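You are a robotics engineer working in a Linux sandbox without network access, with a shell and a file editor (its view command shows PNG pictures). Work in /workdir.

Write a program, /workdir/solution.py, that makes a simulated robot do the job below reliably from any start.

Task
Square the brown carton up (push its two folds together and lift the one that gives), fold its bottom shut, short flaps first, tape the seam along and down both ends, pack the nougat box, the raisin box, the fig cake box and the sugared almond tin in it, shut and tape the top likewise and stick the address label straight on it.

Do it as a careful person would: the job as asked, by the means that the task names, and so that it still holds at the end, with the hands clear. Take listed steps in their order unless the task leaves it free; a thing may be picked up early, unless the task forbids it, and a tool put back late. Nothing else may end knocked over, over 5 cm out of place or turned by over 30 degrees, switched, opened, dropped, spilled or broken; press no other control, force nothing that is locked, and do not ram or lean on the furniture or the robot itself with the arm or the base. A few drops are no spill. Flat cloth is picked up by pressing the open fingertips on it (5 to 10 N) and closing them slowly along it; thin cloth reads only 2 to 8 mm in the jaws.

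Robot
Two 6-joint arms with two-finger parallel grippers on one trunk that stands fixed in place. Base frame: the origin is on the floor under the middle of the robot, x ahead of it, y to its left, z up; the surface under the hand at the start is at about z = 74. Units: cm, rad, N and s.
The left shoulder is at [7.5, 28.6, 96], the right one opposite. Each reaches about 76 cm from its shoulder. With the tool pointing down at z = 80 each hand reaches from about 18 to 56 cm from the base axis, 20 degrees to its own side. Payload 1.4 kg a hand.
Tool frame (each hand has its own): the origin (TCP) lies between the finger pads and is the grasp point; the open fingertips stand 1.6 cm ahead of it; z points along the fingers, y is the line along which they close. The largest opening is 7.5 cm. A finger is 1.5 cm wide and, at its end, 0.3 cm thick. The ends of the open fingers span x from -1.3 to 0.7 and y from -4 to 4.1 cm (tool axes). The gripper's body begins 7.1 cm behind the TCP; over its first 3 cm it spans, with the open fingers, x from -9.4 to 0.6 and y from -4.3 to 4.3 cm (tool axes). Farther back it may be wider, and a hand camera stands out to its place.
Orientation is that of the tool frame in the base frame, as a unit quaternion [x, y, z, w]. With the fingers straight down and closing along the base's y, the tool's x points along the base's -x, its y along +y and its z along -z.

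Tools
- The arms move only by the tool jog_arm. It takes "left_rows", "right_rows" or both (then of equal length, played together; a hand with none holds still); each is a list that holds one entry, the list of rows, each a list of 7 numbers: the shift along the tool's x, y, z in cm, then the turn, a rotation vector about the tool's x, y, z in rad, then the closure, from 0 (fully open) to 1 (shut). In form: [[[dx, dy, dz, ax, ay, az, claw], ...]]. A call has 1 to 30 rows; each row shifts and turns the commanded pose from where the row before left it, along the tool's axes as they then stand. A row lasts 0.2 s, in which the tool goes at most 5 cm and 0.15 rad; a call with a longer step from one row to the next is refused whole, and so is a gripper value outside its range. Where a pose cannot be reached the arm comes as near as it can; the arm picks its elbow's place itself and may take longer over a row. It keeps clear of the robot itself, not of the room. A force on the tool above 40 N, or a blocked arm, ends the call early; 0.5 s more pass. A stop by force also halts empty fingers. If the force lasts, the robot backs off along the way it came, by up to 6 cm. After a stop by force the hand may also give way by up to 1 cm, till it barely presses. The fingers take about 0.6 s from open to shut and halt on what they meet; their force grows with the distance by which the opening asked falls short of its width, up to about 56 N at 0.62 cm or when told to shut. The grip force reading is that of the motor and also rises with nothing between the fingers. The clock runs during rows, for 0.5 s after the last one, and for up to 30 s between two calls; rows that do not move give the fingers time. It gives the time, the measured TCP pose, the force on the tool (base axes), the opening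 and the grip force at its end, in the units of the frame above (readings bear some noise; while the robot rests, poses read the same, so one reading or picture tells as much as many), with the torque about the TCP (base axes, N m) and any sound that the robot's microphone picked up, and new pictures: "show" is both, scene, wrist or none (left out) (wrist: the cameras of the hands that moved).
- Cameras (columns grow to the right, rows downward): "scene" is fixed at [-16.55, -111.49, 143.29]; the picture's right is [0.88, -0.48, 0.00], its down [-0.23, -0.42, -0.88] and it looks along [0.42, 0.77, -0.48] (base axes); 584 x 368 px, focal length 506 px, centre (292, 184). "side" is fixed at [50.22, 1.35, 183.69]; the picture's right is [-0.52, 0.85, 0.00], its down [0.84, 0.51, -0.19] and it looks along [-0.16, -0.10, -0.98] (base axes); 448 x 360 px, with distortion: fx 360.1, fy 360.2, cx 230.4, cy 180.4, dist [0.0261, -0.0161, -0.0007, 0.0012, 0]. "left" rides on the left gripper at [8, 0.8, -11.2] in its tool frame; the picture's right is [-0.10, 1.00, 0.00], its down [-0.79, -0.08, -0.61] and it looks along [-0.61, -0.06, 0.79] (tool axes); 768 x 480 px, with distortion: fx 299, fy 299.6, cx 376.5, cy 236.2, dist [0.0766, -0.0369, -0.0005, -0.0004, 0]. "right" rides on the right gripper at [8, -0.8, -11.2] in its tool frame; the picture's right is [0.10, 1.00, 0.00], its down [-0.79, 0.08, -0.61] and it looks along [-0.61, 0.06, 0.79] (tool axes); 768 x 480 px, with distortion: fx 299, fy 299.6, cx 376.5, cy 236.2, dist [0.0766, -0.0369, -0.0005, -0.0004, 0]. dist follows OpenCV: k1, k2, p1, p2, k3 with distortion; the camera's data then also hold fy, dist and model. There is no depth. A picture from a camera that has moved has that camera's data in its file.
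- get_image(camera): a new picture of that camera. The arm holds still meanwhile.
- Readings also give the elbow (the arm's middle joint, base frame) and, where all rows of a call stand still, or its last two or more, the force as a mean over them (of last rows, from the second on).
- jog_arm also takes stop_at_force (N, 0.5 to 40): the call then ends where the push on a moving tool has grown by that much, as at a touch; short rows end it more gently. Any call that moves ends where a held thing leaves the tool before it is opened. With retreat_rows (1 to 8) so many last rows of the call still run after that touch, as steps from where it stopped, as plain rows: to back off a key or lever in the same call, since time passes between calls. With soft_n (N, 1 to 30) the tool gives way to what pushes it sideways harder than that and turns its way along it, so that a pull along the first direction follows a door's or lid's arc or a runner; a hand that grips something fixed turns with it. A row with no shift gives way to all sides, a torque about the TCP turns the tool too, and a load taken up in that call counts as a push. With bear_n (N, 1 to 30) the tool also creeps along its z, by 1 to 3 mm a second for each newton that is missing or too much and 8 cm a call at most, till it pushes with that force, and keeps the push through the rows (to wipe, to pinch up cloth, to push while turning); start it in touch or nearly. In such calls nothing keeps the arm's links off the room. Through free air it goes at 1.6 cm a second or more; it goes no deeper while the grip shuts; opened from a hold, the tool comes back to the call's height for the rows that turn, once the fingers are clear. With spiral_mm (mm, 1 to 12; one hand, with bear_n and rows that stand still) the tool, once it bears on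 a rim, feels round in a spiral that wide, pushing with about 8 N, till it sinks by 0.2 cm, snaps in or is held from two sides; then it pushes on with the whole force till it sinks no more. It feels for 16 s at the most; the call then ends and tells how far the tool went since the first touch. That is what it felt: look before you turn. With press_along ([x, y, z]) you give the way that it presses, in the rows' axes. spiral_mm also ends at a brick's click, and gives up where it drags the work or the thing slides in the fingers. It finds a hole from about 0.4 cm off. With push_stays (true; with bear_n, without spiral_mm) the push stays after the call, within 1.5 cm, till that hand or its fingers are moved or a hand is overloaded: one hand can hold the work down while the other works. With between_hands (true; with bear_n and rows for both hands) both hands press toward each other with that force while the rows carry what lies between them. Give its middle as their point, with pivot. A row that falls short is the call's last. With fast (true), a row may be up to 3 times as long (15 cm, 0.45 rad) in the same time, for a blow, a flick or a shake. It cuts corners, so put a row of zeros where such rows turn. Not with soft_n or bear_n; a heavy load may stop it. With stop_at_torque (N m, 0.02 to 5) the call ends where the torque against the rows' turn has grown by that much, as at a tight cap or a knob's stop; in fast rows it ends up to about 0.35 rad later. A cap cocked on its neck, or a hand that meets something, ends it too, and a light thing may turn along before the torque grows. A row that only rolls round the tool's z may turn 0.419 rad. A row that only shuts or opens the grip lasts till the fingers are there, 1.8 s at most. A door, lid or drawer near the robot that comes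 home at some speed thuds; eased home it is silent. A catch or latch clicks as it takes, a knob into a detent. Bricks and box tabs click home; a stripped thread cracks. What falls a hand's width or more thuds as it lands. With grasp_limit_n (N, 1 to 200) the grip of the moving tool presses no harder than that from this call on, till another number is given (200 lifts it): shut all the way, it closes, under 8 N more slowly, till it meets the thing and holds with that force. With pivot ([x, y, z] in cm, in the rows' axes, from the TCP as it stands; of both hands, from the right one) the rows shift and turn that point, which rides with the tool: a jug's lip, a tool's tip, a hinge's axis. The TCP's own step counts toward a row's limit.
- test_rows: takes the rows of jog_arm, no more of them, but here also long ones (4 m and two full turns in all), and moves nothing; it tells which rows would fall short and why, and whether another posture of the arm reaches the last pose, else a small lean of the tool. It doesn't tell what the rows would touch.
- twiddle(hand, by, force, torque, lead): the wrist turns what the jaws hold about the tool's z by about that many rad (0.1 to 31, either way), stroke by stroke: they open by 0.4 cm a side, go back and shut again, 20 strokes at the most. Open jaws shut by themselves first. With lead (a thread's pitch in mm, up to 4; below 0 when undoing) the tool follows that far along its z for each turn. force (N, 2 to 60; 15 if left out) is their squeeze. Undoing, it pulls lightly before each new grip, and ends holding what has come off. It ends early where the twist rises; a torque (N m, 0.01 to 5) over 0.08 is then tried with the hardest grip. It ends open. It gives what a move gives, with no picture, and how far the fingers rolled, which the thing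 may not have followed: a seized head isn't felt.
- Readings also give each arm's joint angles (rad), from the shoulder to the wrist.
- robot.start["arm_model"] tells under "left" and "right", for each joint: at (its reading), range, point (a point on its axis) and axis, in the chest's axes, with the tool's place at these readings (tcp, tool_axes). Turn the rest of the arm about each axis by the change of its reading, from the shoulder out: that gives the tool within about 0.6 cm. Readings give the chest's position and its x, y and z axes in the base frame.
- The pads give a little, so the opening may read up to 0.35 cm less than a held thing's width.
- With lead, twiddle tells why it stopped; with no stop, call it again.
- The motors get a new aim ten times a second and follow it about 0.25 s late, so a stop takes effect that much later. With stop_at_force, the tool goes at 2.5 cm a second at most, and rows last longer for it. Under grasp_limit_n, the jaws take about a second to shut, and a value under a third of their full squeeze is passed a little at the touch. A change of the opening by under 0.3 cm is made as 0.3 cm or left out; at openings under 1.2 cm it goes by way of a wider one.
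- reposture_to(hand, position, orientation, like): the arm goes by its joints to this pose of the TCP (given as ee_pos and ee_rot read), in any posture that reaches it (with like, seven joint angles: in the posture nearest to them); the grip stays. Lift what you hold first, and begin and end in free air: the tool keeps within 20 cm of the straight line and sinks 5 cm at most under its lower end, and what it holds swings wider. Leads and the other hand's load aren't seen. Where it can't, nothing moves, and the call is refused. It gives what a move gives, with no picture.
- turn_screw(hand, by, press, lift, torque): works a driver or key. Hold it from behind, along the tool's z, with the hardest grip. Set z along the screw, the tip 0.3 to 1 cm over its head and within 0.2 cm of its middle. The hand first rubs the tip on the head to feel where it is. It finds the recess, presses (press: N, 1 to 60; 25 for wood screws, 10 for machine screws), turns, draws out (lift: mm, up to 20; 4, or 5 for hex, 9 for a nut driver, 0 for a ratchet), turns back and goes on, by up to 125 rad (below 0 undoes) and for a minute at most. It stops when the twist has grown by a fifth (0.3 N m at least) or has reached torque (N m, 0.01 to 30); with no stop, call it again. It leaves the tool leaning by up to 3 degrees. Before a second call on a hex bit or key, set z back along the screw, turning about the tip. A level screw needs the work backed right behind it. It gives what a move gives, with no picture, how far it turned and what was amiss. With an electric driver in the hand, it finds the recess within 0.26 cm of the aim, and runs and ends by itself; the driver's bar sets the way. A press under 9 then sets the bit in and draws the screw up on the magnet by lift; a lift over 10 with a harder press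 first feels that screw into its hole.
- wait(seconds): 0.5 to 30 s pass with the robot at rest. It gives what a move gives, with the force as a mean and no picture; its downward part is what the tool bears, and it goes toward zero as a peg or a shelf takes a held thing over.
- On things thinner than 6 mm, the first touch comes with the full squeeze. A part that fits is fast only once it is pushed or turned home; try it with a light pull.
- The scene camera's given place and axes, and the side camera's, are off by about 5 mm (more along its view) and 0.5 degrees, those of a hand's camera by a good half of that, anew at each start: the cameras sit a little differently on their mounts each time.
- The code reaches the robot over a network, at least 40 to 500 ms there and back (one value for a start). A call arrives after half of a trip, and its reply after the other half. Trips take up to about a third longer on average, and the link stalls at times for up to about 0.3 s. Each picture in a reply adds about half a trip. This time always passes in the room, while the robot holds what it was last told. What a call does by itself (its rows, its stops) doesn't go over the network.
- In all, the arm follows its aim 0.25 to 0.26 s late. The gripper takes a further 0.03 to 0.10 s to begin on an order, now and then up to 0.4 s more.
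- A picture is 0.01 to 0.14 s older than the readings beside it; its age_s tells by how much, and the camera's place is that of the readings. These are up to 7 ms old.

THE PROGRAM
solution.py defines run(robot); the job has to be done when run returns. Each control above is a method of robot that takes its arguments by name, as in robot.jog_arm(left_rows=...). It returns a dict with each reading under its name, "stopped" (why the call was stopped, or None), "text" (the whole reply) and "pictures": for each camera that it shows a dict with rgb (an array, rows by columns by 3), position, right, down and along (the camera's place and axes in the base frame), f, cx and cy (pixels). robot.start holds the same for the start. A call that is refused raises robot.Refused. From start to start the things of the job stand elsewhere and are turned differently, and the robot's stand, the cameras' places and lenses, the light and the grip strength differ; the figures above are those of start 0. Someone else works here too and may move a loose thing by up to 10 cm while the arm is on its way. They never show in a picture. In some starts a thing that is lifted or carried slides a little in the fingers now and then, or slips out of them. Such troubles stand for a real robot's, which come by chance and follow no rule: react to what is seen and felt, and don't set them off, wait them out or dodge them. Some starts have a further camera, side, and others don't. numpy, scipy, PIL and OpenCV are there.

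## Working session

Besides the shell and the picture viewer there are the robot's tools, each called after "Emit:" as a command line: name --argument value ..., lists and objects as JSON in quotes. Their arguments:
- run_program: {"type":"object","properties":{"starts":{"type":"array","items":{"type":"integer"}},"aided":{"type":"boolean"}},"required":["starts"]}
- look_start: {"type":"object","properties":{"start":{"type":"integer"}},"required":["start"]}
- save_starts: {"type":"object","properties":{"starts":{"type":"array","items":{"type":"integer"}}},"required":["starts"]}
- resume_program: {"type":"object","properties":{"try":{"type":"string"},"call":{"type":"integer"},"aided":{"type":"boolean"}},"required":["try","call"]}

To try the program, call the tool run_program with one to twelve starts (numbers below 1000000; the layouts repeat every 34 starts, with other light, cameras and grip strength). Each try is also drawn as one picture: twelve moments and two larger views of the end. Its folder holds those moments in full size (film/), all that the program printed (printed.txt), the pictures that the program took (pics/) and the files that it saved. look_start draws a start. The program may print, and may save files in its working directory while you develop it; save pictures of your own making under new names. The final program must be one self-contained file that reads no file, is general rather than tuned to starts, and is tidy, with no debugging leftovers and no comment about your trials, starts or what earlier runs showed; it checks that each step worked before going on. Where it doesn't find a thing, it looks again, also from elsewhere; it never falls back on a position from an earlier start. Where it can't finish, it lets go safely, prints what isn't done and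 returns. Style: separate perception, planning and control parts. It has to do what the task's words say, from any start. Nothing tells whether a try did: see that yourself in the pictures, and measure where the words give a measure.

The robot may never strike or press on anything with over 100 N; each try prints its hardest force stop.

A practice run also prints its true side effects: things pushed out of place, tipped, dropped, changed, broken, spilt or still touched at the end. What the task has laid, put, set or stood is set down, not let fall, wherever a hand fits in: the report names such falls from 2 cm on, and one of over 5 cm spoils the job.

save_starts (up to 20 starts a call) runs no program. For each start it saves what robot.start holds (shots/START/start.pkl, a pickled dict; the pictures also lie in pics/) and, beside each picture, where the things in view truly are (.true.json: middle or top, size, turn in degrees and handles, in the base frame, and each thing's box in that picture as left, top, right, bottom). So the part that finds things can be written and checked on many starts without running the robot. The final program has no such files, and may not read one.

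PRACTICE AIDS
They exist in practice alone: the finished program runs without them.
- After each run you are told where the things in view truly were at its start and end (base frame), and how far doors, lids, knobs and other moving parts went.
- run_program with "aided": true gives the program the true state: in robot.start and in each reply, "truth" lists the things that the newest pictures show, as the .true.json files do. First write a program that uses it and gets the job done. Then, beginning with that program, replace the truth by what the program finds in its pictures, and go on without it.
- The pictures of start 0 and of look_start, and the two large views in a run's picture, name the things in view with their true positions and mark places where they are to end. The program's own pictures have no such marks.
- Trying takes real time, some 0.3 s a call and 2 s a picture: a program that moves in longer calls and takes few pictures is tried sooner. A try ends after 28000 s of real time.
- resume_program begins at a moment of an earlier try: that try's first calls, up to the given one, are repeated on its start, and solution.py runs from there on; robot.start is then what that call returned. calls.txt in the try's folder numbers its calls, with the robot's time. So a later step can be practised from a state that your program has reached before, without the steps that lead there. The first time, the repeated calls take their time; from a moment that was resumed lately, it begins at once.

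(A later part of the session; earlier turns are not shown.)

```bash
cd /workdir && cat src/j_skills.py src/k_job.py
```

```text
# ======================================================================================================================
# Control: the steps of the job
# ======================================================================================================================
class Skill:
    """Steps that share the rig, the eyes and the schedule."""

    def __init__(self, rig, eyes):
        self.rig, self.eyes, self.world = rig, eyes, rig.world
        self.schedule, self.guesses = None, []

    @property
    def flaps(self):
        return self.world.rest('carton')[1:]

    def insist(self, step, *arguments):
        """Takes a step; after trouble, frees the hands, looks again and takes it anew."""
        for tries_left in (3, 2, 1, 0):
            self.guesses = []
            try:
                return step(*arguments)
            except Trouble:
                if not tries_left:
                    raise
            lost = self.back_off()
            self.world.expect('carton', spread=1.5)
            self.eyes.seek('carton', self.guesses)
            for name in lost:
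                self.eyes.seek(name)

    def back_off(self):
        """Frees the hands from whatever they touch; what they carry stays in them. Gives the things that they have lost."""
        rig, world, lost = self.rig, self.world, []
        for hand, arm in rig.arms.items():
            arm.point = TIP
            with contextlib.suppress(Trouble):
                if not self.eyes.resting(hand):
                    rig.lift(0.5, hand)
                    rig.move(**{hand: ()}, rest=4)
                for name, (_, grip) in [item for item in world.held.items() if item[1][0] == hand and arm.gap < 1]:
                    fallen = rig.at(hand) @ grip.inv()
                    world.expect(name, on_table(*fallen.p[:2], fallen.yaw), 2.5, rest=())
                    arm.carry()
                    lost.append(name)
                if arm.weight:
                    rig.move(**{hand: rig.at(hand).shifted(Z * 7)}, speed=6)
                elif not self.eyes.resting(hand):
                    if arm.aim.claw == 1 and arm.gap > 0.12:
                        rig.move(**{hand: max(1 - (arm.gap + 2) / FULL_GAP, 0)}, rest=3)
                    rig.move(**{hand: [rig.at(hand).ahead(-4), rig.at(hand).ahead(-6).shifted(Z * 2)]}, speed=6)
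        return lost

    def fitted(self, plan):
        """The plan, suited to where its thing now is."""
        plan = copy.copy(plan)
        plan.follow(self.world)
        tune(self.world, [plan])
        return plan

    def approach(self, plan, stance, claw):
        """Brings the hands to stance(), which hangs on the plan; looks from there, and corrects both."""
        for _ in range(3):
            goals = stance()
            self.eyes.rest(*(hand for hand in HANDS if hand not in goals))
            for hand in sorted(goals, reverse=True):
                self.rig.travel(hand, goals[hand], 1 if self.rig.arms[hand].weight else claw)
            if not self.eyes.see(plan.thing, *goals):
                self.eyes.seek(plan.thing)
            plan.follow(self.world)
            if all(norm(self.rig.goal(hand).p - pose.p) < 2 for hand, pose in stance().items()):
                return self.rig.reach(**stance())
        raise Trouble(f'the {plan.thing} does not keep its place')

    def pinch(self, force, *hands):
        self.rig.grip(force, *hands)
        check(all(0.1 < self.rig.gap(hand) < 1.0 for hand in hands), 'a flap is not between the fingers')

    def bring(self, plan, hinge):
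        """Draws the open carton to the plan's place, unless it stands well for it."""
        rig = self.rig
        if suits(self.world, plan):
            return
        move = best_of(self.world, Bringing.options(plan.place, self.world.place('carton'), hinge))
        hand = move.hand
        self.approach(move, lambda: {hand: (move.start @ move.grip).ahead(-5)}, 0.3)
        rig.reach(**{hand: move.start @ move.grip})
        self.pinch(30, hand)
        self.world.expect('carton', move.place, 1.0)
        rig.reach(**{hand: move.way() + [move.place @ move.grip]}, speed=7)
        rig.move(**{hand: 0.6}, rest=3)
        rig.move(**{hand: (move.place @ move.grip).ahead(-5)})


class Erecting(Skill):
    """From the flat carton to one that stands with its bottom up, and from there, once that is taped, to one with its top up."""

    def slide(self):
        rig, world = self.rig, self.world
        for _ in range(7):
            if suits(world, self.schedule.square):
                return
            stroke = Sliding(self.schedule.square.place, start=world.place('carton')).stroke(world)
            check(stroke, 'the flat carton cannot be slid')
            self.approach(stroke, lambda: stroke.pressing(0, 4), 1)
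            hands, end = list(stroke.points), stroke.shares[-1]
            rig.reach(**stroke.pressing(0, 2))
            rig.move(**stroke.pressing(0, 0.7, stroke.PRESS), speed=3)
            world.expect('carton', stroke.pose(end), 1.5)
            rig.move(**{hand: [stroke.pressing(share, 0.7, stroke.PRESS)[hand] for share in stroke.shares] for hand in hands}, speed=6)
            rig.track(**stroke.pressing(end, 0.7, stroke.PRESS), tries=2)
            rig.lift(5, *hands)
            check(self.eyes.see('carton', *hands), 'the flat carton is not to be seen')

    def square(self):
        rig, world = self.rig, self.world
        if not world.rest('carton').size or world.rest('carton')[0] > 75:
            world.expect('carton', rest=())
            self.slide()
        plan = self.fitted(self.schedule.square)
        pinned, felt, angle = self.take_flat(plan) if not world.rest('carton').size else self.take_raised(plan)
        rig.move(right=[plan.lift(at, felt) for at in (25, 45, 65, 87) if at > angle] or (), speed=7)
        self.guesses = [(plan.place, 1.0, lying_carton, [shear]) for shear in (5, 20, 40, 60, 85)]
        for attempt in range(4):
            rig.move(right=[plan.lift(at, felt) for at in np.linspace(87, 138, 4)], rest=10)
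            rig.move(right=[plan.lift(at, felt, 0) for at in (125, 105, 87, 68)], rest=2)
            if attempt:
                check(self.eyes.see('carton', *HANDS, guesses=self.guesses), 'the carton is not to be seen')
                if not 6 < world.rest('carton')[0] < 25:
                    break
        rig.move(left=[pinned.shifted(Z * 0.5), pinned.ahead(-3), pinned.ahead(-7).shifted(Z)], speed=5)
        check(abs(world.rest('carton')[0]) < 12, 'the carton does not stay square')

    def take_flat(self, plan):
        """Pins the lower side by the rim of a flap, feels for the right fold and raises it a little."""
        rig = self.rig
        self.approach(plan, lambda: dict(left=plan.pin(-9.5, 2.5), right=plan.edge(-17.5, 2.5)), 1)
        rig.move(left=plan.pin(-9.3, 1.6), right=plan.edge(-17, 1.4))
        rig.skim('left', plan.fold.R[:, 0], 2.7, 0.6)
        pinned = rig.goal('left').shifted(Z * -0.3)
        rig.move(left=Push(pinned, plan.fold.R @ vec(0.5, 0, -9)), speed=2, rest=2)
        met = rig.skim('right', plan.fold.R[:, 1], 3.6, 0.3)
        check(met, 'the fold was not felt')
        felt = (plan.fold.inv() @ met @ plan.RIGHT_TIP)[1:]
        rig.move(right=plan.lift(0, felt), speed=2.5)
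        rig.move(right=[plan.lift(angle, felt) for angle in (5, 12, 25)], speed=4)
        return pinned, felt, 25

    def take_raised(self, plan):
        """Pins the lower side of the carton that is part way up, and sets the right fingers under its wall."""
        rig, felt, angle = self.rig, (-15.3, 0.3), 90 - self.world.rest('carton')[0]
        self.approach(plan, lambda: dict(left=plan.pin(-9.5, 2.5), right=plan.lift(min(angle, 87) - 14, felt, 0)), 1)
        pinned = plan.pin(-6.6, 0.3)
        rig.move(left=[plan.pin(-6.6, 1.2), Push(pinned, Z * -9)], speed=3, rest=2)
        return pinned, felt, angle - 14

    def upend(self):
        self.roll_up(self.schedule.upend, BOTTOM_UP)

    def right(self):
        self.roll_up(self.schedule.right, TOP_UP)

    def roll_up(self, plan, hinge):
        """Rolls the lying carton onto its far end by its side flaps, taking a new grip half way."""
        rig, world = self.rig, self.world
        if len(world.rest('carton')) == 5:
            return
        plan = self.fitted(plan)
        self.approach(plan, lambda: plan.rolled(0, False, 0, 3.6), 0.55)
        standing = plan.place, 1.2, partial(standing_carton, hinge), np.zeros(5)
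        self.guesses = [(world.place('carton'), 1.5, world.shapes['carton'], world.rest('carton')), standing]
        rig.reach(**plan.rolled(0, False), speed=5)
        self.pinch(10, *HANDS)
        rig.both([plan.rolled(turn, False, 0.8) for turn in range(10, 50, 10)] + [plan.rolled(50, False, 0.3)])
        for hand in HANDS:
            rig.move(**{hand: 0.6}, rest=2)
            rig.reach(**{hand: plan.rolled(50, True, 0.3)[hand]}, speed=8)
            self.pinch(10, hand)
        rig.both([plan.rolled(turn, True, 1.0) for turn in range(60, 91, 10)] + [plan.rolled(90, True)], rest=2)
        world.expect('carton', *standing)
        rig.move(0.6, 0.6, rest=3)
        rig.both([plan.rolled(90, True, 0, 5)], speed=6)
        check(self.eyes.see('carton', *HANDS), 'the carton does not stand')

    def topple(self):
        """Lifts the upturned carton by its near end, so that it swings round, and lays it on its far wall."""
        rig, world, force = self.rig, self.world, 6.0
        if world.shapes['carton'] is toppled_carton:
            return
        plan = self.fitted(self.schedule.topple)
        self.approach(plan, lambda: plan.taking(0.8, 0, 5), 0)
        lying = plan.place, 1.5, toppled_carton, ()
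        self.guesses = [(plan.start, 1.5, world.shapes['carton'], world.rest('carton')), lying]
        rig.reach(**plan.taking(1.0))
        rig.move(**plan.taking(), speed=4)
        rig.move(**plan.taking(0, force), speed=3)
        rig.both([plan.lifting(share, force) for share in np.linspace(0.1, 1, 10)], speed=6, rest=6)
        rig.both([plan.lowering(ahead, z, 0, force) for ahead, z in ((5.5, 1.7), (2.5, 1.0), (0, 0))], speed=3)
        world.expect('carton', *lying)
        rig.move(**plan.lowering(0, 0, 0.6), speed=3)
        rig.both([plan.lowering(0, 0, 1.2, 0, 2), plan.lowering(0, 0, 1, 0, 6)])
        check(self.eyes.see('carton', *HANDS), 'the carton does not lie on its end wall')


class Closing(Skill):
    """Shuts the upper flaps, short ones first, and tapes the seam."""

    def crease(self, hinge, flap):
        """Bends a short flap in a pinch, so that its crease is no longer stiff."""
        rig = self.rig
        self.bring(self.schedule.tuck[hinge], hinge)
        plan = self.fitted(self.schedule.tuck[hinge])
        self.approach(plan, lambda: dict(left=plan.short_pinch(flap, 0, 5.8)), 0.4)
        if self.flaps[flap] > 18:
            return
        rig.reach(left=plan.short_pinch(flap, 0), speed=8)
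        self.pinch(45, 'left')
        self.world.expect('carton', spread=0.8)
        self.world.bent({flap: 28})
        rig.move(left=[plan.short_pinch(flap, angle) for angle in (13, 25, 40, 52)], rest=12)
        rig.move(left=plan.short_pinch(flap, 28))
        rig.move(left=0.6, rest=2)
        rig.move(left=[plan.short_pinch(flap, 28, 3), plan.short_pinch(flap, 20, 7)])

    def fold(self, plan, pair, force, angles, rests):
        """Pushes two facing flaps in at once; they spring back to about the rests (flap: angle)."""
        rig = self.rig
        self.approach(plan, lambda: pair(22, 0, 4.5, 1), 0.3)
        rig.move(**pair(22), speed=4)
        self.world.expect('carton', spread=0.8)
        self.world.bent(rests)
        for angle in angles:
            check(rig.track(**pair(angle, force), within=0.7) < 2.5, 'the flaps do not give')
        rig.wait(2.5)

    def fold_shorts(self, hinge):
        plan = self.fitted(self.schedule.tuck[hinge])
        self.fold(plan, plan.shorts, 3.1, (38, 55, 75, 98, 122 if hinge == BOTTOM_UP else 110), {0: 74, 2: 74})
        self.rig.both([plan.shorts(75), plan.shorts(45, 0, 0, 2), plan.shorts(0, 0, 4, 2)])
        check(self.eyes.see('carton', *HANDS) and min(self.flaps[::2]) > 50, 'the short flaps are not down')

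    def take_long(self, plan, flap, place):
        """Pinches a long flap's end, and by it carries the carton to the place."""
        rig, lead = self.rig, 6 * (flap == 3)
        self.approach(plan, lambda: dict(right=plan.long_pinch(flap, 0, lead).ahead(-6.5)), 0.45)
        rig.reach(right=plan.long_pinch(flap, 0, lead), speed=8)
        rig.move(right=(plan.long_pinch(flap, 3, 2), 1), rest=5, grasp_limit_n=45)
        check(0.1 < rig.gap('right') < 1.0, 'a long flap is not between the fingers')
        shares = np.linspace(0, 1, 3 + int(plan.place.gap(place)[1] / 0.25))
        way = [plan.at(plan.place.toward(place, share).shifted(Z * 0.3)).long_pinch(flap, 3) for share in shares]
        self.world.expect('carton', place, 0.8)
        rig.reach(right=way + [plan.at(place).long_pinch(flap, 3)], speed=8)
        plan.place = place

    def bend_long(self, plan, flap, *angles):
        for angle in angles:
            self.rig.track(right=Push(plan.long_pinch(flap, angle, 2), -Z), tries=1)

    def leave_long(self, plan, flap):
        rig, sprung = self.rig, plan.long_pinch(flap, 44)
        rig.wait(3)
        rig.move(right=sprung, speed=6)
        rig.move(right=0.65, rest=2)
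        rig.move(right=[sprung.ahead(-3.6), sprung.ahead(-4.6).shifted(Z * 1.5)])
        self.world.expect('carton', spread=0.8)
        self.world.bent({flap: 39, 0: 88, 2: 88}, 7)
        check(self.eyes.see('carton', 'right') and self.flaps[flap] > 22, 'a long flap has not stayed in')

    def tuck(self, hinge):
        """Bends the near long flap in while the left fingers hold both short flaps down."""
        rig, plan = self.rig, copy.copy(self.schedule.tuck[hinge])
        plan.follow(self.world)
        self.take_long(plan, 1, self.schedule.tuck[hinge].place)
        rig.travel('left', plan.hold(2.5, 14, 5, 15), 1)
        rig.reach(left=[plan.hold(2.5, 5, 5, 8), plan.hold(3, -6, 4.5)], speed=8)
        rig.move(left=Push(plan.hold(3.2, -6, -1.2), Z * -2.5), speed=5)
        self.bend_long(plan, 1, 20, 38)
        rig.move(left=[plan.hold(3.2, -6, 2), plan.hold(3, 5, 3, 8), plan.hold(3, 16, 4, 15)])
        self.bend_long(plan, 1, 54, 70)
        self.leave_long(plan, 1)

    def turn_and_bend(self, hinge):
        """Swings the carton lengthwise by its far long flap, and bends that in."""
        plan = copy.copy(self.schedule.seal[hinge])
        plan.follow(self.world)
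        self.take_long(plan, 3, self.schedule.seal[hinge].place)
        self.bend_long(plan, 3, 25, 50, 70)
        self.leave_long(plan, 3)

    def fold_longs(self, hinge):
        plan = self.fitted(self.schedule.seal[hinge])
        self.fold(plan, plan.longs, 4.8, (45, 60, 75, 84), {1: 52, 3: 52})
        self.rig.both([plan.longs(70), plan.longs(45, 0, 0, 1), plan.longs(30, 0, 3, 2)])
        check(self.eyes.see('carton', *HANDS) and min(self.flaps[1::2]) > 36, 'the long flaps are not down')


class Handling(Skill):
    """Takes things up, and sets them down."""

    def take(self, plan, force, width, weight, balls):
        rig, hand = self.rig, plan.hand
        self.world.expect(plan.thing)
        self.approach(plan, lambda: {hand: plan.hover}, 0)
        rig.reach(**{hand: plan.pose.shifted(Z * 2).ahead(-0.7)})
        rig.reach(**{hand: plan.pose}, speed=4)
        rig.grip(force, hand)
        check(abs(rig.gap(hand) - width) < 0.7, f'the {plan.thing} is not between the fingers')
        rig.arms[hand].carry(weight, plan.grip.inv() @ (Z * 2.5), balls)
        self.world.take(plan.thing, hand, plan.grip)
        rig.move(**{hand: plan.pose.shifted(Z * 8)})

    def lower(self, hand, way):
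        """Lowers what the hand carries along the way, and stops holding its weight."""
        rig = self.rig
        for pose in way[:-1]:
            rig.move(**{hand: pose}, speed=7)
            check(norm(rig.arms[hand].error) < 2.0, 'something is in the way')
            rig.settle(hand, within=0.3, tries=1)
        rig.move(**{hand: way[-1]}, speed=3)
        rig.arms[hand].carry()
        rig.move(**{hand: ()})

    def set_down(self, plan):
        rig, hand = self.rig, plan.hand
        pose = plan.place @ self.world.place(plan.thing).inv()
        rig.travel(hand, pose.shifted(Z * 7))
        self.lower(hand, [pose.shifted(Z * z) for z in (2, 0.1)])
        self.world.expect(plan.thing, plan.place, rest=())
        rig.move(**{hand: 0}, rest=3)
        rig.move(**{hand: [pose.shifted(Z * 2).ahead(-0.7), pose.shifted(Z * 3).ahead(-4)]})


class Filling(Handling):
    """Moves the goods out of the way, and later into the carton."""

    def take_goods(self, plan):
        self.take(plan, 16, GOODS[plan.thing][0][1], 1.2, goods_load(plan.thing, plan.grip))

    def any_grip(self, name):
        grips = [goods_grip(name, cos_sin(tilt)[1] + along, tilt) for along in (0, -1.5, 1.5)[:1 if name == TIN else 3]
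                 for tilt in (0, 15, -15, 30, 45, 60)]
        return best_of(self.world, Fetching.options(self.world, name, grips))

    def park(self, name):
        world = self.world
        if name not in world.held:
            self.take_goods(self.any_grip(name))
        self.set_down(self.schedule.parking(world, name))

    def clear(self):
        """Parks the goods that are misplaced, those first that are easiest to take."""
        waiting = set(GOODS)
        while names := [name for name in sorted(waiting) if self.schedule.misplaced(self.world, name)]:
            name = min(names, key=lambda name: self.any_grip(name).lack)
            self.insist(self.park, name)
            waiting.remove(name)

    def pack(self, name):
        rig, world, plan = self.rig, self.world, copy.copy(self.schedule.pack)
        if name not in world.held:
            self.bring(plan, TOP_UP)
            if self.schedule.packing_grip(world, name).lack > 3:
                self.park(name)
            self.take_goods(self.schedule.packing_grip(world, name))
        plan.follow(world)
        world.expect('carton', spread=0.4)
        self.approach(plan, lambda: dict(left=plan.way(name)[0] @ plan.grip(name)), 1)
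        way = [foot @ plan.grip(name) for foot in plan.way(name)]
        self.lower('left', way[1:])
        world.remove(name)
        rig.move(left=1 - (GOODS[name][0][1] + 0.9) / FULL_GAP, rest=3)
        rig.move(left=way[-2::-1])


class Taping(Handling):
    """Rolls the tape up the far wall, along the seam and down the near wall, while the left hand holds the carton."""
    home = None

    def roll(self, plan, *way, tries=1):
        """Leads the roller along the way; gives how far it is left from the end."""
        arm = self.rig.arms['right']
        arm.point = plan.grip.inv().p
        if way[1:]:
            self.rig.move(right=[plan.roller(*at) for at in way[:-1]], speed=4)
        error = self.rig.track(tries, 0.4, 4, right=plan.roller(*way[-1]))
        arm.point = TIP
        return error

    def tape(self, hinge):
        rig, world, plan = self.rig, self.world, self.fitted(self.schedule.seal[hinge])
        if 'gun' not in world.held:
            fetch = Fetching(world.place('gun'), thing='gun', hand='right', grip=GUN_ROLLER @ plan.grip)
            self.take(fetch, 200, HANDLE_WIDTH, 4.0, plan.gun_load())
            self.home = self.home or fetch
        world.expect('carton', spread=0.4)
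        self.approach(plan, lambda: dict(left=plan.weigh(7), right=plan.roller(plan.END + 1.8, 3, 36)), 0.2)
        for z, force in ((3.6, 1), (2, 7), (0.2, 12)):
            error = rig.track(2, left=plan.weigh(z, force))
        check(error < 1.5, 'the long flaps do not lie flat')
        rig.heard = ''
        self.lay_far_leg(plan)
        self.lay_seam(plan)
        self.lay_near_leg(plan.pushed)
        world.expect('carton', spread=1.0)
        views = self.eyes.see('carton', 'left')
        check(views and min(self.flaps[1::2]) > 75, 'the tape does not hold the flaps')

    def lay_far_leg(self, plan):
        end, r, leg = plan.END, plan.ROLLER, plan.LEG
        self.roll(plan, (end + 1.8, 1, 30), (end + 1.8, -leg, 21), tries=2)
        self.roll(plan, (end + 0.9, -leg, 19), tries=2)
        self.roll(plan, (end, -leg, 19, -3.5))
        self.roll(plan, (end, -3, 22, -3.5), (end, 0, 30, -3))
        self.roll(plan, (end - 0.2 * r, 0.8 * r, 34, -2), (end - r - 0.3, r + 0.2, 33), tries=2)

    def lay_seam(self, plan):
        end, r = plan.END, plan.ROLLER
        for at in ((end - r - 1.5, r, 33, 0, 4), (5, r, 30, 0, 6), (0.5, r, 26, 0, 6)):
            self.roll(plan, at)
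        self.rig.move(left=[plan.weigh(1), plan.weigh(3, 0, 1.5), plan.weigh(4, 0, 2.5, 12)])
        for at in ((-6, r, 40, 0, 6), (r + 0.5 - end, r, 44, 0, 6)):
            self.roll(plan, at)
        self.roll(plan, (0.3 * r - end, 0.7 * r, 45, 0, 2), (-end - 0.3, 0, 46, 0, 1), (-end - 0.2, -1.7, 46, 0, 1), tries=3)
        self.roll(plan, (-end, -1.8, 46, 2, 1), (2.5 - end, -2.4, 51, 3, 1))

    def lay_near_leg(self, plan):
        """Pushes the carton on, to where the gun has room at its near wall, rolls down that and cuts the tape."""
        rig, world, end, leg = self.rig, self.world, plan.END, plan.LEG - 0.2
        self.roll(plan, (-end, -2.4, 55, 3, 1))
        world.expect('carton', plan.place, 1.2, rest=(0, 90, 88, 90, 88))
        rig.travel('left', plan.side_hold(4), 1)
        if self.eyes.see('carton', 'left'):
            plan.follow(world)
        rig.reach(left=plan.side_hold(2.5))
        rig.move(left=plan.side_hold(0.2, 12), speed=4)
        for at in ((-end, -2.4, 55, 4, 1), (0.6 - end, -3.6, 55, 4, 1), (0.9 - end, -leg, 55, 4, 1), (0.8 - end, -leg, 43, 3), (0.8 - end, -leg, 36, 3)):
            self.roll(plan, at)
        self.roll(plan, (-end - 3.8, -leg, 35), (-end - 3.8, 2, 35))
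        rig.move(left=[plan.side_hold(1), plan.side_hold(3).ahead(-10)])

    def put_back(self):
        if 'gun' in self.world.held:
            self.set_down(self.home)


class Sticking(Skill):
    """Takes the label off its feeder and sticks it on the lid."""

    def peel(self):
        rig, world = self.rig, self.world
        plan = self.fitted(Peeling())
        world.expect('feeder')
        self.approach(plan, lambda: dict(left=plan.pinch(5.5, 1)), 0.6)
        rig.reach(left=plan.pinch(2.6, 0.2), speed=5)
        rig.reach(left=plan.pinch(), speed=4)
        rig.grip(40, 'left')
        rig.move(left=plan.way(), speed=4)
        patch = np.array([(x, y, FEEDER_HEIGHT + 0.05) for x in np.arange(-1, 4.5) for y in np.arange(-2.5, 3)])
        check((world.colour(self.eyes.views('left'), 'white', plan.place @ patch) or 0) < 0.3, 'the label is still on the feeder')
        rig.arms['left'].carry(0.02, TIP, np.array([(0, 0, 4, 4.0), (0, 0, 8, 4.0)]))

    def stick(self):
        rig, world = self.rig, self.world
        plan = self.fitted(Labelling())
        world.expect('carton', spread=0.4)
        self.approach(plan, lambda: dict(left=plan.lay(-2.6, 9), right=plan.sweep(4, 4, 0, 9)), 1)
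        rig.reach(left=[plan.lay(x, z) for x, z in ((-2.6, 6.2), (-3.5, 4), (-4.1, 2), (-4.3, 0.9))], speed=3)
        rig.reach(right=[plan.sweep(3.5, 2.5), plan.sweep(3.5, 0.8)])
        rig.move(right=[plan.sweep(3.5, 0), plan.sweep(3.5, 0, 5)], speed=3, rest=2)
        rig.move(right=plan.sweep(1, 0, 5), speed=3)
        rig.arms['left'].carry()
        rig.move(left=(plan.lay(-4.3, 1.3), 0.85), rest=4)
        rig.move(left=[plan.lay(-7.4, 1.3), plan.lay(-9.9, 3.5)], speed=3)
        self.eyes.rest('left')
        rig.move(right=plan.sweep(-5, 0, 5), speed=3)
        rig.lift(6, 'right')
        spot = plan.place @ plan.SPOT
        world.put('label', partial(label_blocks, spot.p[2] - TABLE + 0.1), (*spot.p[:2], spot.yaw), (1.5, 1.0, 4.0))
        views = self.eyes.views(*HANDS)
        check(world.update(views, 'label') and world.update(views, 'carton'), 'the label is not on the lid')
        check(abs(wrap(world.place('label').yaw - world.place('carton').yaw)) < 8, 'the label is askew')


# ======================================================================================================================
# The job
# ======================================================================================================================
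class Job:
    def __init__(self, robot):
        self.world = World()
        self.rig = Rig(robot, self.world)
        self.eyes = Eyes(self.rig, self.world)
        self.erecting, self.closing, self.filling, self.taping, self.sticking = self.skills = [
            skill(self.rig, self.eyes) for skill in (Erecting, Closing, Filling, Taping, Sticking)]

    def prepare(self):
        self.eyes.survey()
        schedule = Schedule(self.world)
        for skill in self.skills:
            skill.schedule = schedule

    def steps(self):
        """What is to be done, in words and as calls."""
        erecting, closing, filling, taping, sticking = self.skills
        step = lambda words, action, *arguments: (words, partial(action.__self__.insist, action, *arguments))
        shutting = lambda end, hinge: [
            step(f'crease one short {end} flap', closing.crease, hinge, 2),
            step(f'crease the other short {end} flap', closing.crease, hinge, 0),
            step(f'fold the short {end} flaps', closing.fold_shorts, hinge),
            step(f'bend one long {end} flap in', closing.tuck, hinge),
            step(f'bend the other long {end} flap in', closing.turn_and_bend, hinge),
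            step(f'fold the long {end} flaps', closing.fold_longs, hinge),
            step(f'tape the {end}', taping.tape, hinge),
            step('put the tape gun back', taping.put_back)]
        return [('find the things', self.prepare), ('clear the work area', filling.clear),
                step('square the carton up', erecting.square), step('stand it bottom up', erecting.upend),
                *shutting('bottom', BOTTOM_UP),
                step('lay it on its end', erecting.topple), step('stand it top up', erecting.right),
                *(step(f'pack the {name}', filling.pack, name) for name in Packing.SLOTS),
                *shutting('top', TOP_UP),
                step('take the label', sticking.peel), ('stick the label on', sticking.stick),
                ('clear the hands', partial(self.eyes.rest, *HANDS))]

    def let_go(self):
        """Sets down what the hands carry, and takes them out of the way."""
        self.taping.back_off()
        actions = [self.taping.put_back] + [partial(self.filling.park, name) for name in GOODS if name in self.world.held]
        for action in actions + [partial(self.eyes.rest, hand) for hand in HANDS]:
            with contextlib.suppress(Trouble):
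                action()


def run(robot):
    job = Job(robot)
    steps = job.steps()
    for done, (_, action) in enumerate(steps):
        try:
            action()
        except Trouble as trouble:
            job.let_go()
            print(f'Stopped: {trouble}. Not done: ' + '; '.join(words for words, _ in steps[done:-1]) + '.')
            return
    print('Done.')
```

```bash
cd /workdir && sed -n 1,330p src/g_plans.py
```

```text
# ======================================================================================================================
# Planning: the stances of each step, and where on the table they have room
# ======================================================================================================================
EDGE = vec(0.5, 0, 1.6)


def footprint(place, length=LENGTH + 2 * BOARD, width=WIDTH + 2 * BOARD):
    """The room over a rectangle on the table."""
    return Block(place, (length, width, 200))


def rim(blocks):
    """Points along the blocks' edges."""
    t = np.linspace(0, 1, 6)[:, None, None]
    return np.vstack([b.pose @ ((b.form[2][:, 0] * t + b.form[2][:, 1] * (1 - t)) * b.half).reshape(-1, 3) for b in blocks])


def shortfall(have, need, scale):
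    return np.maximum(need - np.ravel(have), 0) / scale


class Plan:
    """A step at a place of the carton (x along it). FREE: the numbers that it may choose, with usual value and leeway."""
    FREE = {}
    OPENING, SPARE, OVERHANG = 3.0, 2.4, 0.0
    thing, lack = 'carton', 0.0

    def __init__(self, place=None, **given):
        self.place = place
        vars(self).update({name: usual for name, (usual, _) in self.FREE.items()}, **given)

    def at(self, place):
        moved = copy.copy(self)
        moved.place = place
        return moved

    def follow(self, world):
        """Takes over where the thing is now believed to be."""
        self.place = world.place(self.thing)

    def stances(self):
        """Key stances, each a pose or push for one hand or both."""
        return []

    def footprints(self):
        """The room that the carton takes up in this step."""
        return [footprint(self.place)]

    def own(self, hand):
        return hand_balls(self.OPENING)

    def obstacles(self, world):
        return world.blocks('carton', *GOODS)

    def wants(self, world):
        """What the stances lack in reach and room; 1 is a slight lack, 4 is none left."""
        stances, blocks, wants, led = self.stances(), self.obstacles(world), [], {}
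        for hand in HANDS:
            poses = {i: stance[hand] for i, stance in enumerate(stances) if hand in stance}
            if poses:
                room = Room(world, hand, self.own(hand), blocks)
                q, margins = map(np.array, zip(*map(room.posture, poses.values())))
                led[hand] = dict(zip(poses, q + [strain(hand, pose) for pose in poses.values()]))
                centres, radii = room.balls(q)
                wants += [shortfall(margins, 0.16, 0.04), shortfall(room.trunk_gaps(np.array(list(led[hand].values()))), 1.5, 0.5),
                          shortfall((distances(blocks, centres).min(-1) - radii).min(1), self.SPARE, self.SPARE / 4),
                          shortfall((centres[..., 2] - TABLE - radii)[:, 19:].min(1), 1.2, 0.3)]
        pairs = [i for i, stance in enumerate(stances) if len(stance) == 2]
        if pairs:
            wants.append(shortfall(arms_apart(*(np.array([led[hand][i] for i in pairs]) for hand in HANDS)), 3.2, 0.6))
        return np.concatenate(wants + [self.crowding(world)])

    def crowding(self, world):
        """What the carton lacks in room among the things and within the table's edges."""
        low = rim(world.blocks('carton', *GOODS))
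        low = low[low[:, 2] < TABLE + 9]
        return shortfall([(block.distance(low).min() - 2.4, world.spare(rim([block])).min() + self.OVERHANG) for block in self.footprints()], 0, 0.6)

    def taken(self, world):
        """Balls (x, y, z, radius) that the arms take up in this step."""
        balls = []
        for hand, pose in (item for stance in self.stances() for item in stance.items()):
            room = Room(world, hand, self.own(hand))
            centres, radii = room.balls(room.posture(pose)[0])
            balls.append(np.c_[centres[0], radii])
        return np.vstack(balls)


def tune(world, plans, leeway=()):
    """Sets the plans' free numbers and, given a leeway, their common place (x, y, yaw); gives the worst lack left."""
    free = [(plan, name, *values) for plan in plans for name, values in plan.FREE.items()]
    first, moves = plans[0].place, len(leeway)
    place_of = lambda steps: on_table(*(vec(*first.p[:2], first.yaw) + steps * leeway))

    def residuals(steps):
        for (plan, name, usual, spread), step in zip(free, steps[moves:]):
            setattr(plan, name, usual + spread * step)
        for plan in plans if moves else ():
            plan.place = place_of(steps[:3])
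        return np.concatenate([steps] + [plan.wants(world) for plan in plans])

    starts = np.zeros((1, moves + len(free)))
    if moves and residuals(starts[0]).max() > 2:
        grid = np.array([(x, y, turn) for x in np.arange(-1.2, 1.3, 0.4) for y in np.arange(-2.8, 2.9, 0.35) for turn in (-2, -1, 0, 1)])
        crowded = np.array([max(plan.at(place_of(at)).crowding(world).max() for plan in plans) for at in grid])
        grid = grid[crowded < crowded.min() + 3]
        starts = np.pad(grid[np.random.default_rng(0).permutation(len(grid))[:80]], ((0, 0), (0, len(free))))
        starts = starts[np.argsort([norm(residuals(steps)) for steps in starts])]
    found = []
    while len(starts) and len(found) < 5:
        steps = starts[0]
        starts = starts[norm(starts - steps) > 1.1]
        if len(steps):
            steps = optimize.least_squares(residuals, steps, bounds=(-3, 3), ftol=1e-2, xtol=1e-2, max_nfev=25).x
        found.append(steps)
        if residuals(steps)[len(steps):].max() < 0.8:
            break
    steps = min(found, key=lambda steps: norm(residuals(steps)))
    plans[0].lack = residuals(steps)[len(steps):].max()
    return plans[0].lack


def best_of(world, plans):
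    """The first of the plans that lacks next to nothing, else the one that lacks least."""
    tried = []
    for plan in plans:
        plan.lack = plan.wants(world).max()
        if plan.lack < 0.3:
            return plan
        tried.append(plan)
    return min(tried, key=lambda plan: plan.lack)


def suits(world, plan):
    """Whether the carton stands about as well for the plan where it is as at the plan's place."""
    return tune(world, [plan.at(world.place('carton'))]) < max(1.4, plan.lack + 0.6)


class Sliding(Plan):
    """Fingertips press on the flat carton, at the given points of it, and slide it from start toward the place."""
    FREE = dict(bow_x=(0, 3), bow_y=(0, 3), bow_turn=(0, 0.1))
    OPENING, OVERHANG = 0.0, 7.0
    SIZE, PRESS = (24.6, 37.4), 5.0
    points, shares = {}, np.linspace(0, 1, 9)[1:-1]

    def pose(self, share):
        """The carton at that share of its way; one hand alone does not turn it."""
        bow, turn = 4 * share * (1 - share), wrap(self.place.yaw - self.start.yaw) * (len(self.points) != 1)
        x, y, _ = self.start.toward(self.place, share).p + bow * vec(self.bow_x, self.bow_y, 0)
        return on_table(x, y, self.start.yaw + turn * (share + bow * self.bow_turn))

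    def follow(self, world):
        self.start = world.place('carton')

    def pressing(self, share, z=0.7, force=0.0):
        stance = {}
        for hand, point in self.points.items():
            side, at = (1 if hand == 'left' else -1), self.pose(share) @ vec(*point, z)
            out, way = at - ARM_BASE[hand], self.pose(share + 0.02) @ vec(*point, z) - at
            own = vec(-0.25, 0.3 * side, 1.6)
            R = rot(Z, heading(out)) @ rot(Y, -np.interp(norm(out[:2]), (44, 68), (22, 54))) @ down(-90 * side)
            stance[hand] = Push(tip_at(at, R, own), force * (0.35 * unit(way) - Z), own)
        return stance

    def stances(self):
        return [self.pressing(share, 0.7, self.PRESS) for share in self.shares] if self.points else []

    def footprints(self):
        return [footprint(self.pose(share), *self.SIZE) for share in self.shares if 0 < share < 1]

    def stroke(self, world):
        """The plan for the points under which the carton gets farthest, with the shares of the way that it gets."""
        ring = [vec(x, y) for x in (-9, 0, 9) for y in (-15, -7, 7, 15) if x or abs(y) > 7]
        options = [dict(left=point, right=-point) for point in ring] + [{hand: vec(0, 0)} for hand in HANDS]
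        worst, turn, strokes = max(tune(world, [self]) + 0.5, 3.0), abs(wrap(self.place.yaw - self.start.yaw)), []
        for points in options:
            stroke, gone, lacks = copy.copy(self), [], []
            stroke.points = points
            for share in np.linspace(0, 1, 9):
                stroke.shares = [share]
                tips = np.array([push @ push.own for push in stroke.pressing(share).values()])
                lacks.append(np.r_[stroke.wants(world), shortfall(world.spare(tips), 3, 0.5)].max())
                if lacks[-1] > worst:
                    break
                gone.append(share)
            stroke.shares = gone
            if len(gone) > 1:
                useful = len(points) == 2 or norm(self.place.p - self.start.p) > 2.5
                strokes.append((gone[-1] * (1 if len(points) == 2 else 0.4 if turn > 3 else 1.1) * useful - 0.02 * max(lacks[:len(gone)]), stroke))
        return max(strokes, key=lambda scored: scored[0])[1] if strokes else None


class Squaring(Plan):
    """The left fingers pin a flap of the flat carton's lower side; the right ones push the right fold in and lift it."""
    FREE = dict(pin_tilt=(35, 8), lift_tilt=(8, 7), left_tilt=(69, 3), right_tilt=(69, 3))
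    OPENING = 0.0
    # The wall's angle; then the pushes toward the hinge and across the wall, the radius, the fingers' lean and their x.
    LIFT = np.array([(0, 2.5, 0, 15.2, 24, -4), (5, 3, 1, 15.2, 28, -4), (12, 3, 1, 15.2, 36, -4), (25, 2.5, 1, 15.2, 52, -4),
                     (45, 1, 1, 14.2, 60, -3), (65, 0, 1, 12.7, 60, 0.5), (87, 0, 1, 11.7, 54, 4), (138, 0, 1, 11.7, 34, 4)])
    LEFT_TIP, RIGHT_TIP = vec(-0.25, 0.3, 1.6), vec(-0.25, -0.3, 1.6)

    @property
    def fold(self):
        """On the table under the lower side's right fold, at the bottom flaps' hinge."""
        return self.place @ Pose((-HEIGHT / 2, -3.5, 0))

    def pin(self, x, z):
        return self.fold @ tip_at((x, 9, z), rot(Y, -self.pin_tilt) @ down(-90), self.LEFT_TIP)

    def edge(self, y, z, lean=24, x=-4):
        return self.fold @ tip_at((x, y, z), rot(X, lean) @ down(0, self.lift_tilt), self.RIGHT_TIP)

    def lift(self, angle, felt=(-15.3, 0.3), force=1.0):
        """The right hand with the wall raised so far; felt is the y and z at which it met the fold."""
        inward, across, radius, lean, x = (np.interp(angle, self.LIFT[:, 0], column) for column in self.LIFT.T[1:])
        c, s = cos_sin(angle)
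        pose = self.edge(felt[0] + 15.2 - radius * c, felt[1] + radius * s, lean, x)
        return Push(pose, force * self.fold.R @ (vec(0, s, c) * across + vec(0, c, -s) * inward), self.RIGHT_TIP)

    def stances(self):
        pinned = Push(self.pin(-7, 0.3), -9 * Z, self.LEFT_TIP)
        sequel = Upending(start=self.fold @ Pose((HEIGHT / 2 + 0.8, LENGTH / 2, 0)), left_tilt=self.left_tilt, right_tilt=self.right_tilt)
        return [dict(left=self.pin(-9.5, 0.3), right=self.edge(-17.5, 0.3)), *sequel.first_stances(),
                *(dict(left=pinned, right=self.lift(angle)) for angle in (0, 25, 45, 87, 138))]

    def footprints(self):
        return [footprint(self.place @ Pose((0.2, 3.9, 0)), 23, 42.8), footprint(self.fold @ Pose((-9, 9, 0)), 3, 3)]


class Upending(Plan):
    """Both hands pinch the side flaps of the lying carton (at start, x away from its mouth) and roll it onto its far end."""
    FREE = dict(left_tilt=(69, 3), right_tilt=(69, 3), left_retilt=(60, 6), right_retilt=(60, 4))
    HALF, DEPTH, GRIP, LEAN, TURN = SHORT_WALL, 22.3, 6.2, 0, -90
    OPENING = 3.4

    @property
    def mouth(self):
        return self.start @ Pose(X * -10)

    @property
    def end(self):
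        return self.place.spun(self.TURN) @ Pose(X * (self.GRIP + self.HALF - LONG_WALL - SHORT_WALL + BOARD / 2))

    def rolled(self, turn, second, lift=0.0, back=0.0):
        """The hands with the carton rolled so far, in their first grip or in their second, which they take at 50 degrees."""
        c, s = cos_sin(turn)
        under = self.mouth.toward(self.end, np.interp(turn, (0, 50, 90), (0, 0.5, 1))) if turn else self.mouth
        tilts = (self.left_retilt + 50, self.right_retilt + 50) if second else (self.left_tilt, self.right_tilt)
        return {hand: (under @ tip_at((0, side * self.HALF, self.DEPTH * s + self.GRIP * c + lift),
                                      rot(Y, turn - tilt) @ rot(X, -side * self.LEAN) @ down())).ahead(-back)
                for hand, side, tilt in zip(HANDS, (1, -1), tilts)}

    def follow(self, world):
        shear = math.radians(world.rest('carton')[0])
        self.start = world.place('carton') @ Pose((0.8, WIDTH / 2 - (self.GRIP - BOARD) * math.tan(shear), 0))

    def first_stances(self):
        return [self.rolled(0, False, 0, 3.6)]

    def stances(self):
        return [*self.first_stances(), self.rolled(50, False), self.rolled(50, True), self.rolled(90, True, 1), self.rolled(90, True, 0, 5)]


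class Righting(Upending):
    """The same for the carton that lies on a short wall with its bottom shut."""
    FREE = dict(Upending.FREE, left_tilt=(60, 4), right_tilt=(60, 4))
    HALF, DEPTH, GRIP, LEAN, TURN = LONG_WALL, 15.2, 11.0, 9, 0

    def follow(self, world):
        self.start = world.place('carton')


class Bringing(Plan):
    """One hand pinches an upright flap of the open carton (at start) and draws the carton to the place."""
    OPENING = 5.0

    @classmethod
    def options(cls, place, start, hinge):
        return (cls(place, start=start, hand=hand, grip=Pose(R=rot(Z, 90 * flap - 90)) @ tip_at(
                    (0, (SHORT_WALL, LONG_WALL)[flap % 2], hinge + 4.8), down(roll, tilt)))
                for tilt in (15, 30, 0, 45) for flap in (1, 3, 0, 2) for hand in HANDS[::-1] for roll in (0, 180))

    def follow(self, world):
        self.start = world.place('carton')

    def way(self):
        return [self.start.toward(self.place, share).shifted(Z * 0.4) @ self.grip for share in np.linspace(0, 1, 6)]

    def stances(self):
        way = self.way()
        return [{self.hand: pose} for pose in (way[0].ahead(-5), *way, way[-1].ahead(-5))]


class Folding(Plan):
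    """Stances on the upper flaps, whose hinges are at the given height. Flaps 0 to 3 are those at +x, +y, -x and -y."""

    @property
    def across(self):
        return self.place.spun(-90)

    def long_pinch(self, flap, angle, lead=0.0):
        """The right hand's pinch on the end of a long flap that is bent in so far."""
        side = flap - 2
        tilt = 75 if flap == 3 and self.hinge == BOTTOM_UP else 68
        hinge = self.across @ Pose((LONG_WALL * side, -8.9 if flap == 3 else -7.8, self.hinge), rot(Y, -angle * side))
        return hinge @ tip_at((0, 0, 4.3), rot(Y, -lead * side) @ down(90, tilt))

    def pair(self, frame, half, hinge, x, orientations, angle, force, out, up):
        """Both hands' open jaws on the backs of the flaps at the frame's left and right, which are folded so far."""
        c, s = cos_sin(angle)
        own = vec(-1 + 1.5 * ramp(angle, 30, 60), 0, 1.6)
        point = lambda side: (x, side * (half + out - 5.8 * s + 0.2 * c), hinge + up + 5.8 * c + 0.2 * s)
        force = force * ramp(angle, 25, 50)
        return {hand: Push(frame @ tip_at(point(side), R, own), frame.R @ vec(0, -side * c, -s) * force, own)
                for hand, side, R in zip(HANDS, (1, -1), orientations)}


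class Tucking(Folding):
    """With the carton across: the short flaps are creased and folded, and the near long flap is bent over them."""
    FREE = dict(crease_tilt=(36, 6), left_lean=(22, 7), right_lean=(3, 7), left_tilt=(36, 5), hold_lean=(10, 6))
    creasers = {0: 'left', 2: 'left'}

    def short_pinch(self, flap, angle, back=0.0):
        side = 1 - flap
        hinge = self.across @ Pose((1.8, SHORT_WALL * side, self.hinge - HINGE_DROP), rot(X, angle * side))
        return (hinge @ tip_at((0, 0, 4.8), down(0, self.crease_tilt))).ahead(-back)

    def shorts(self, angle, force=0.0, out=0.0, up=0.0):
```

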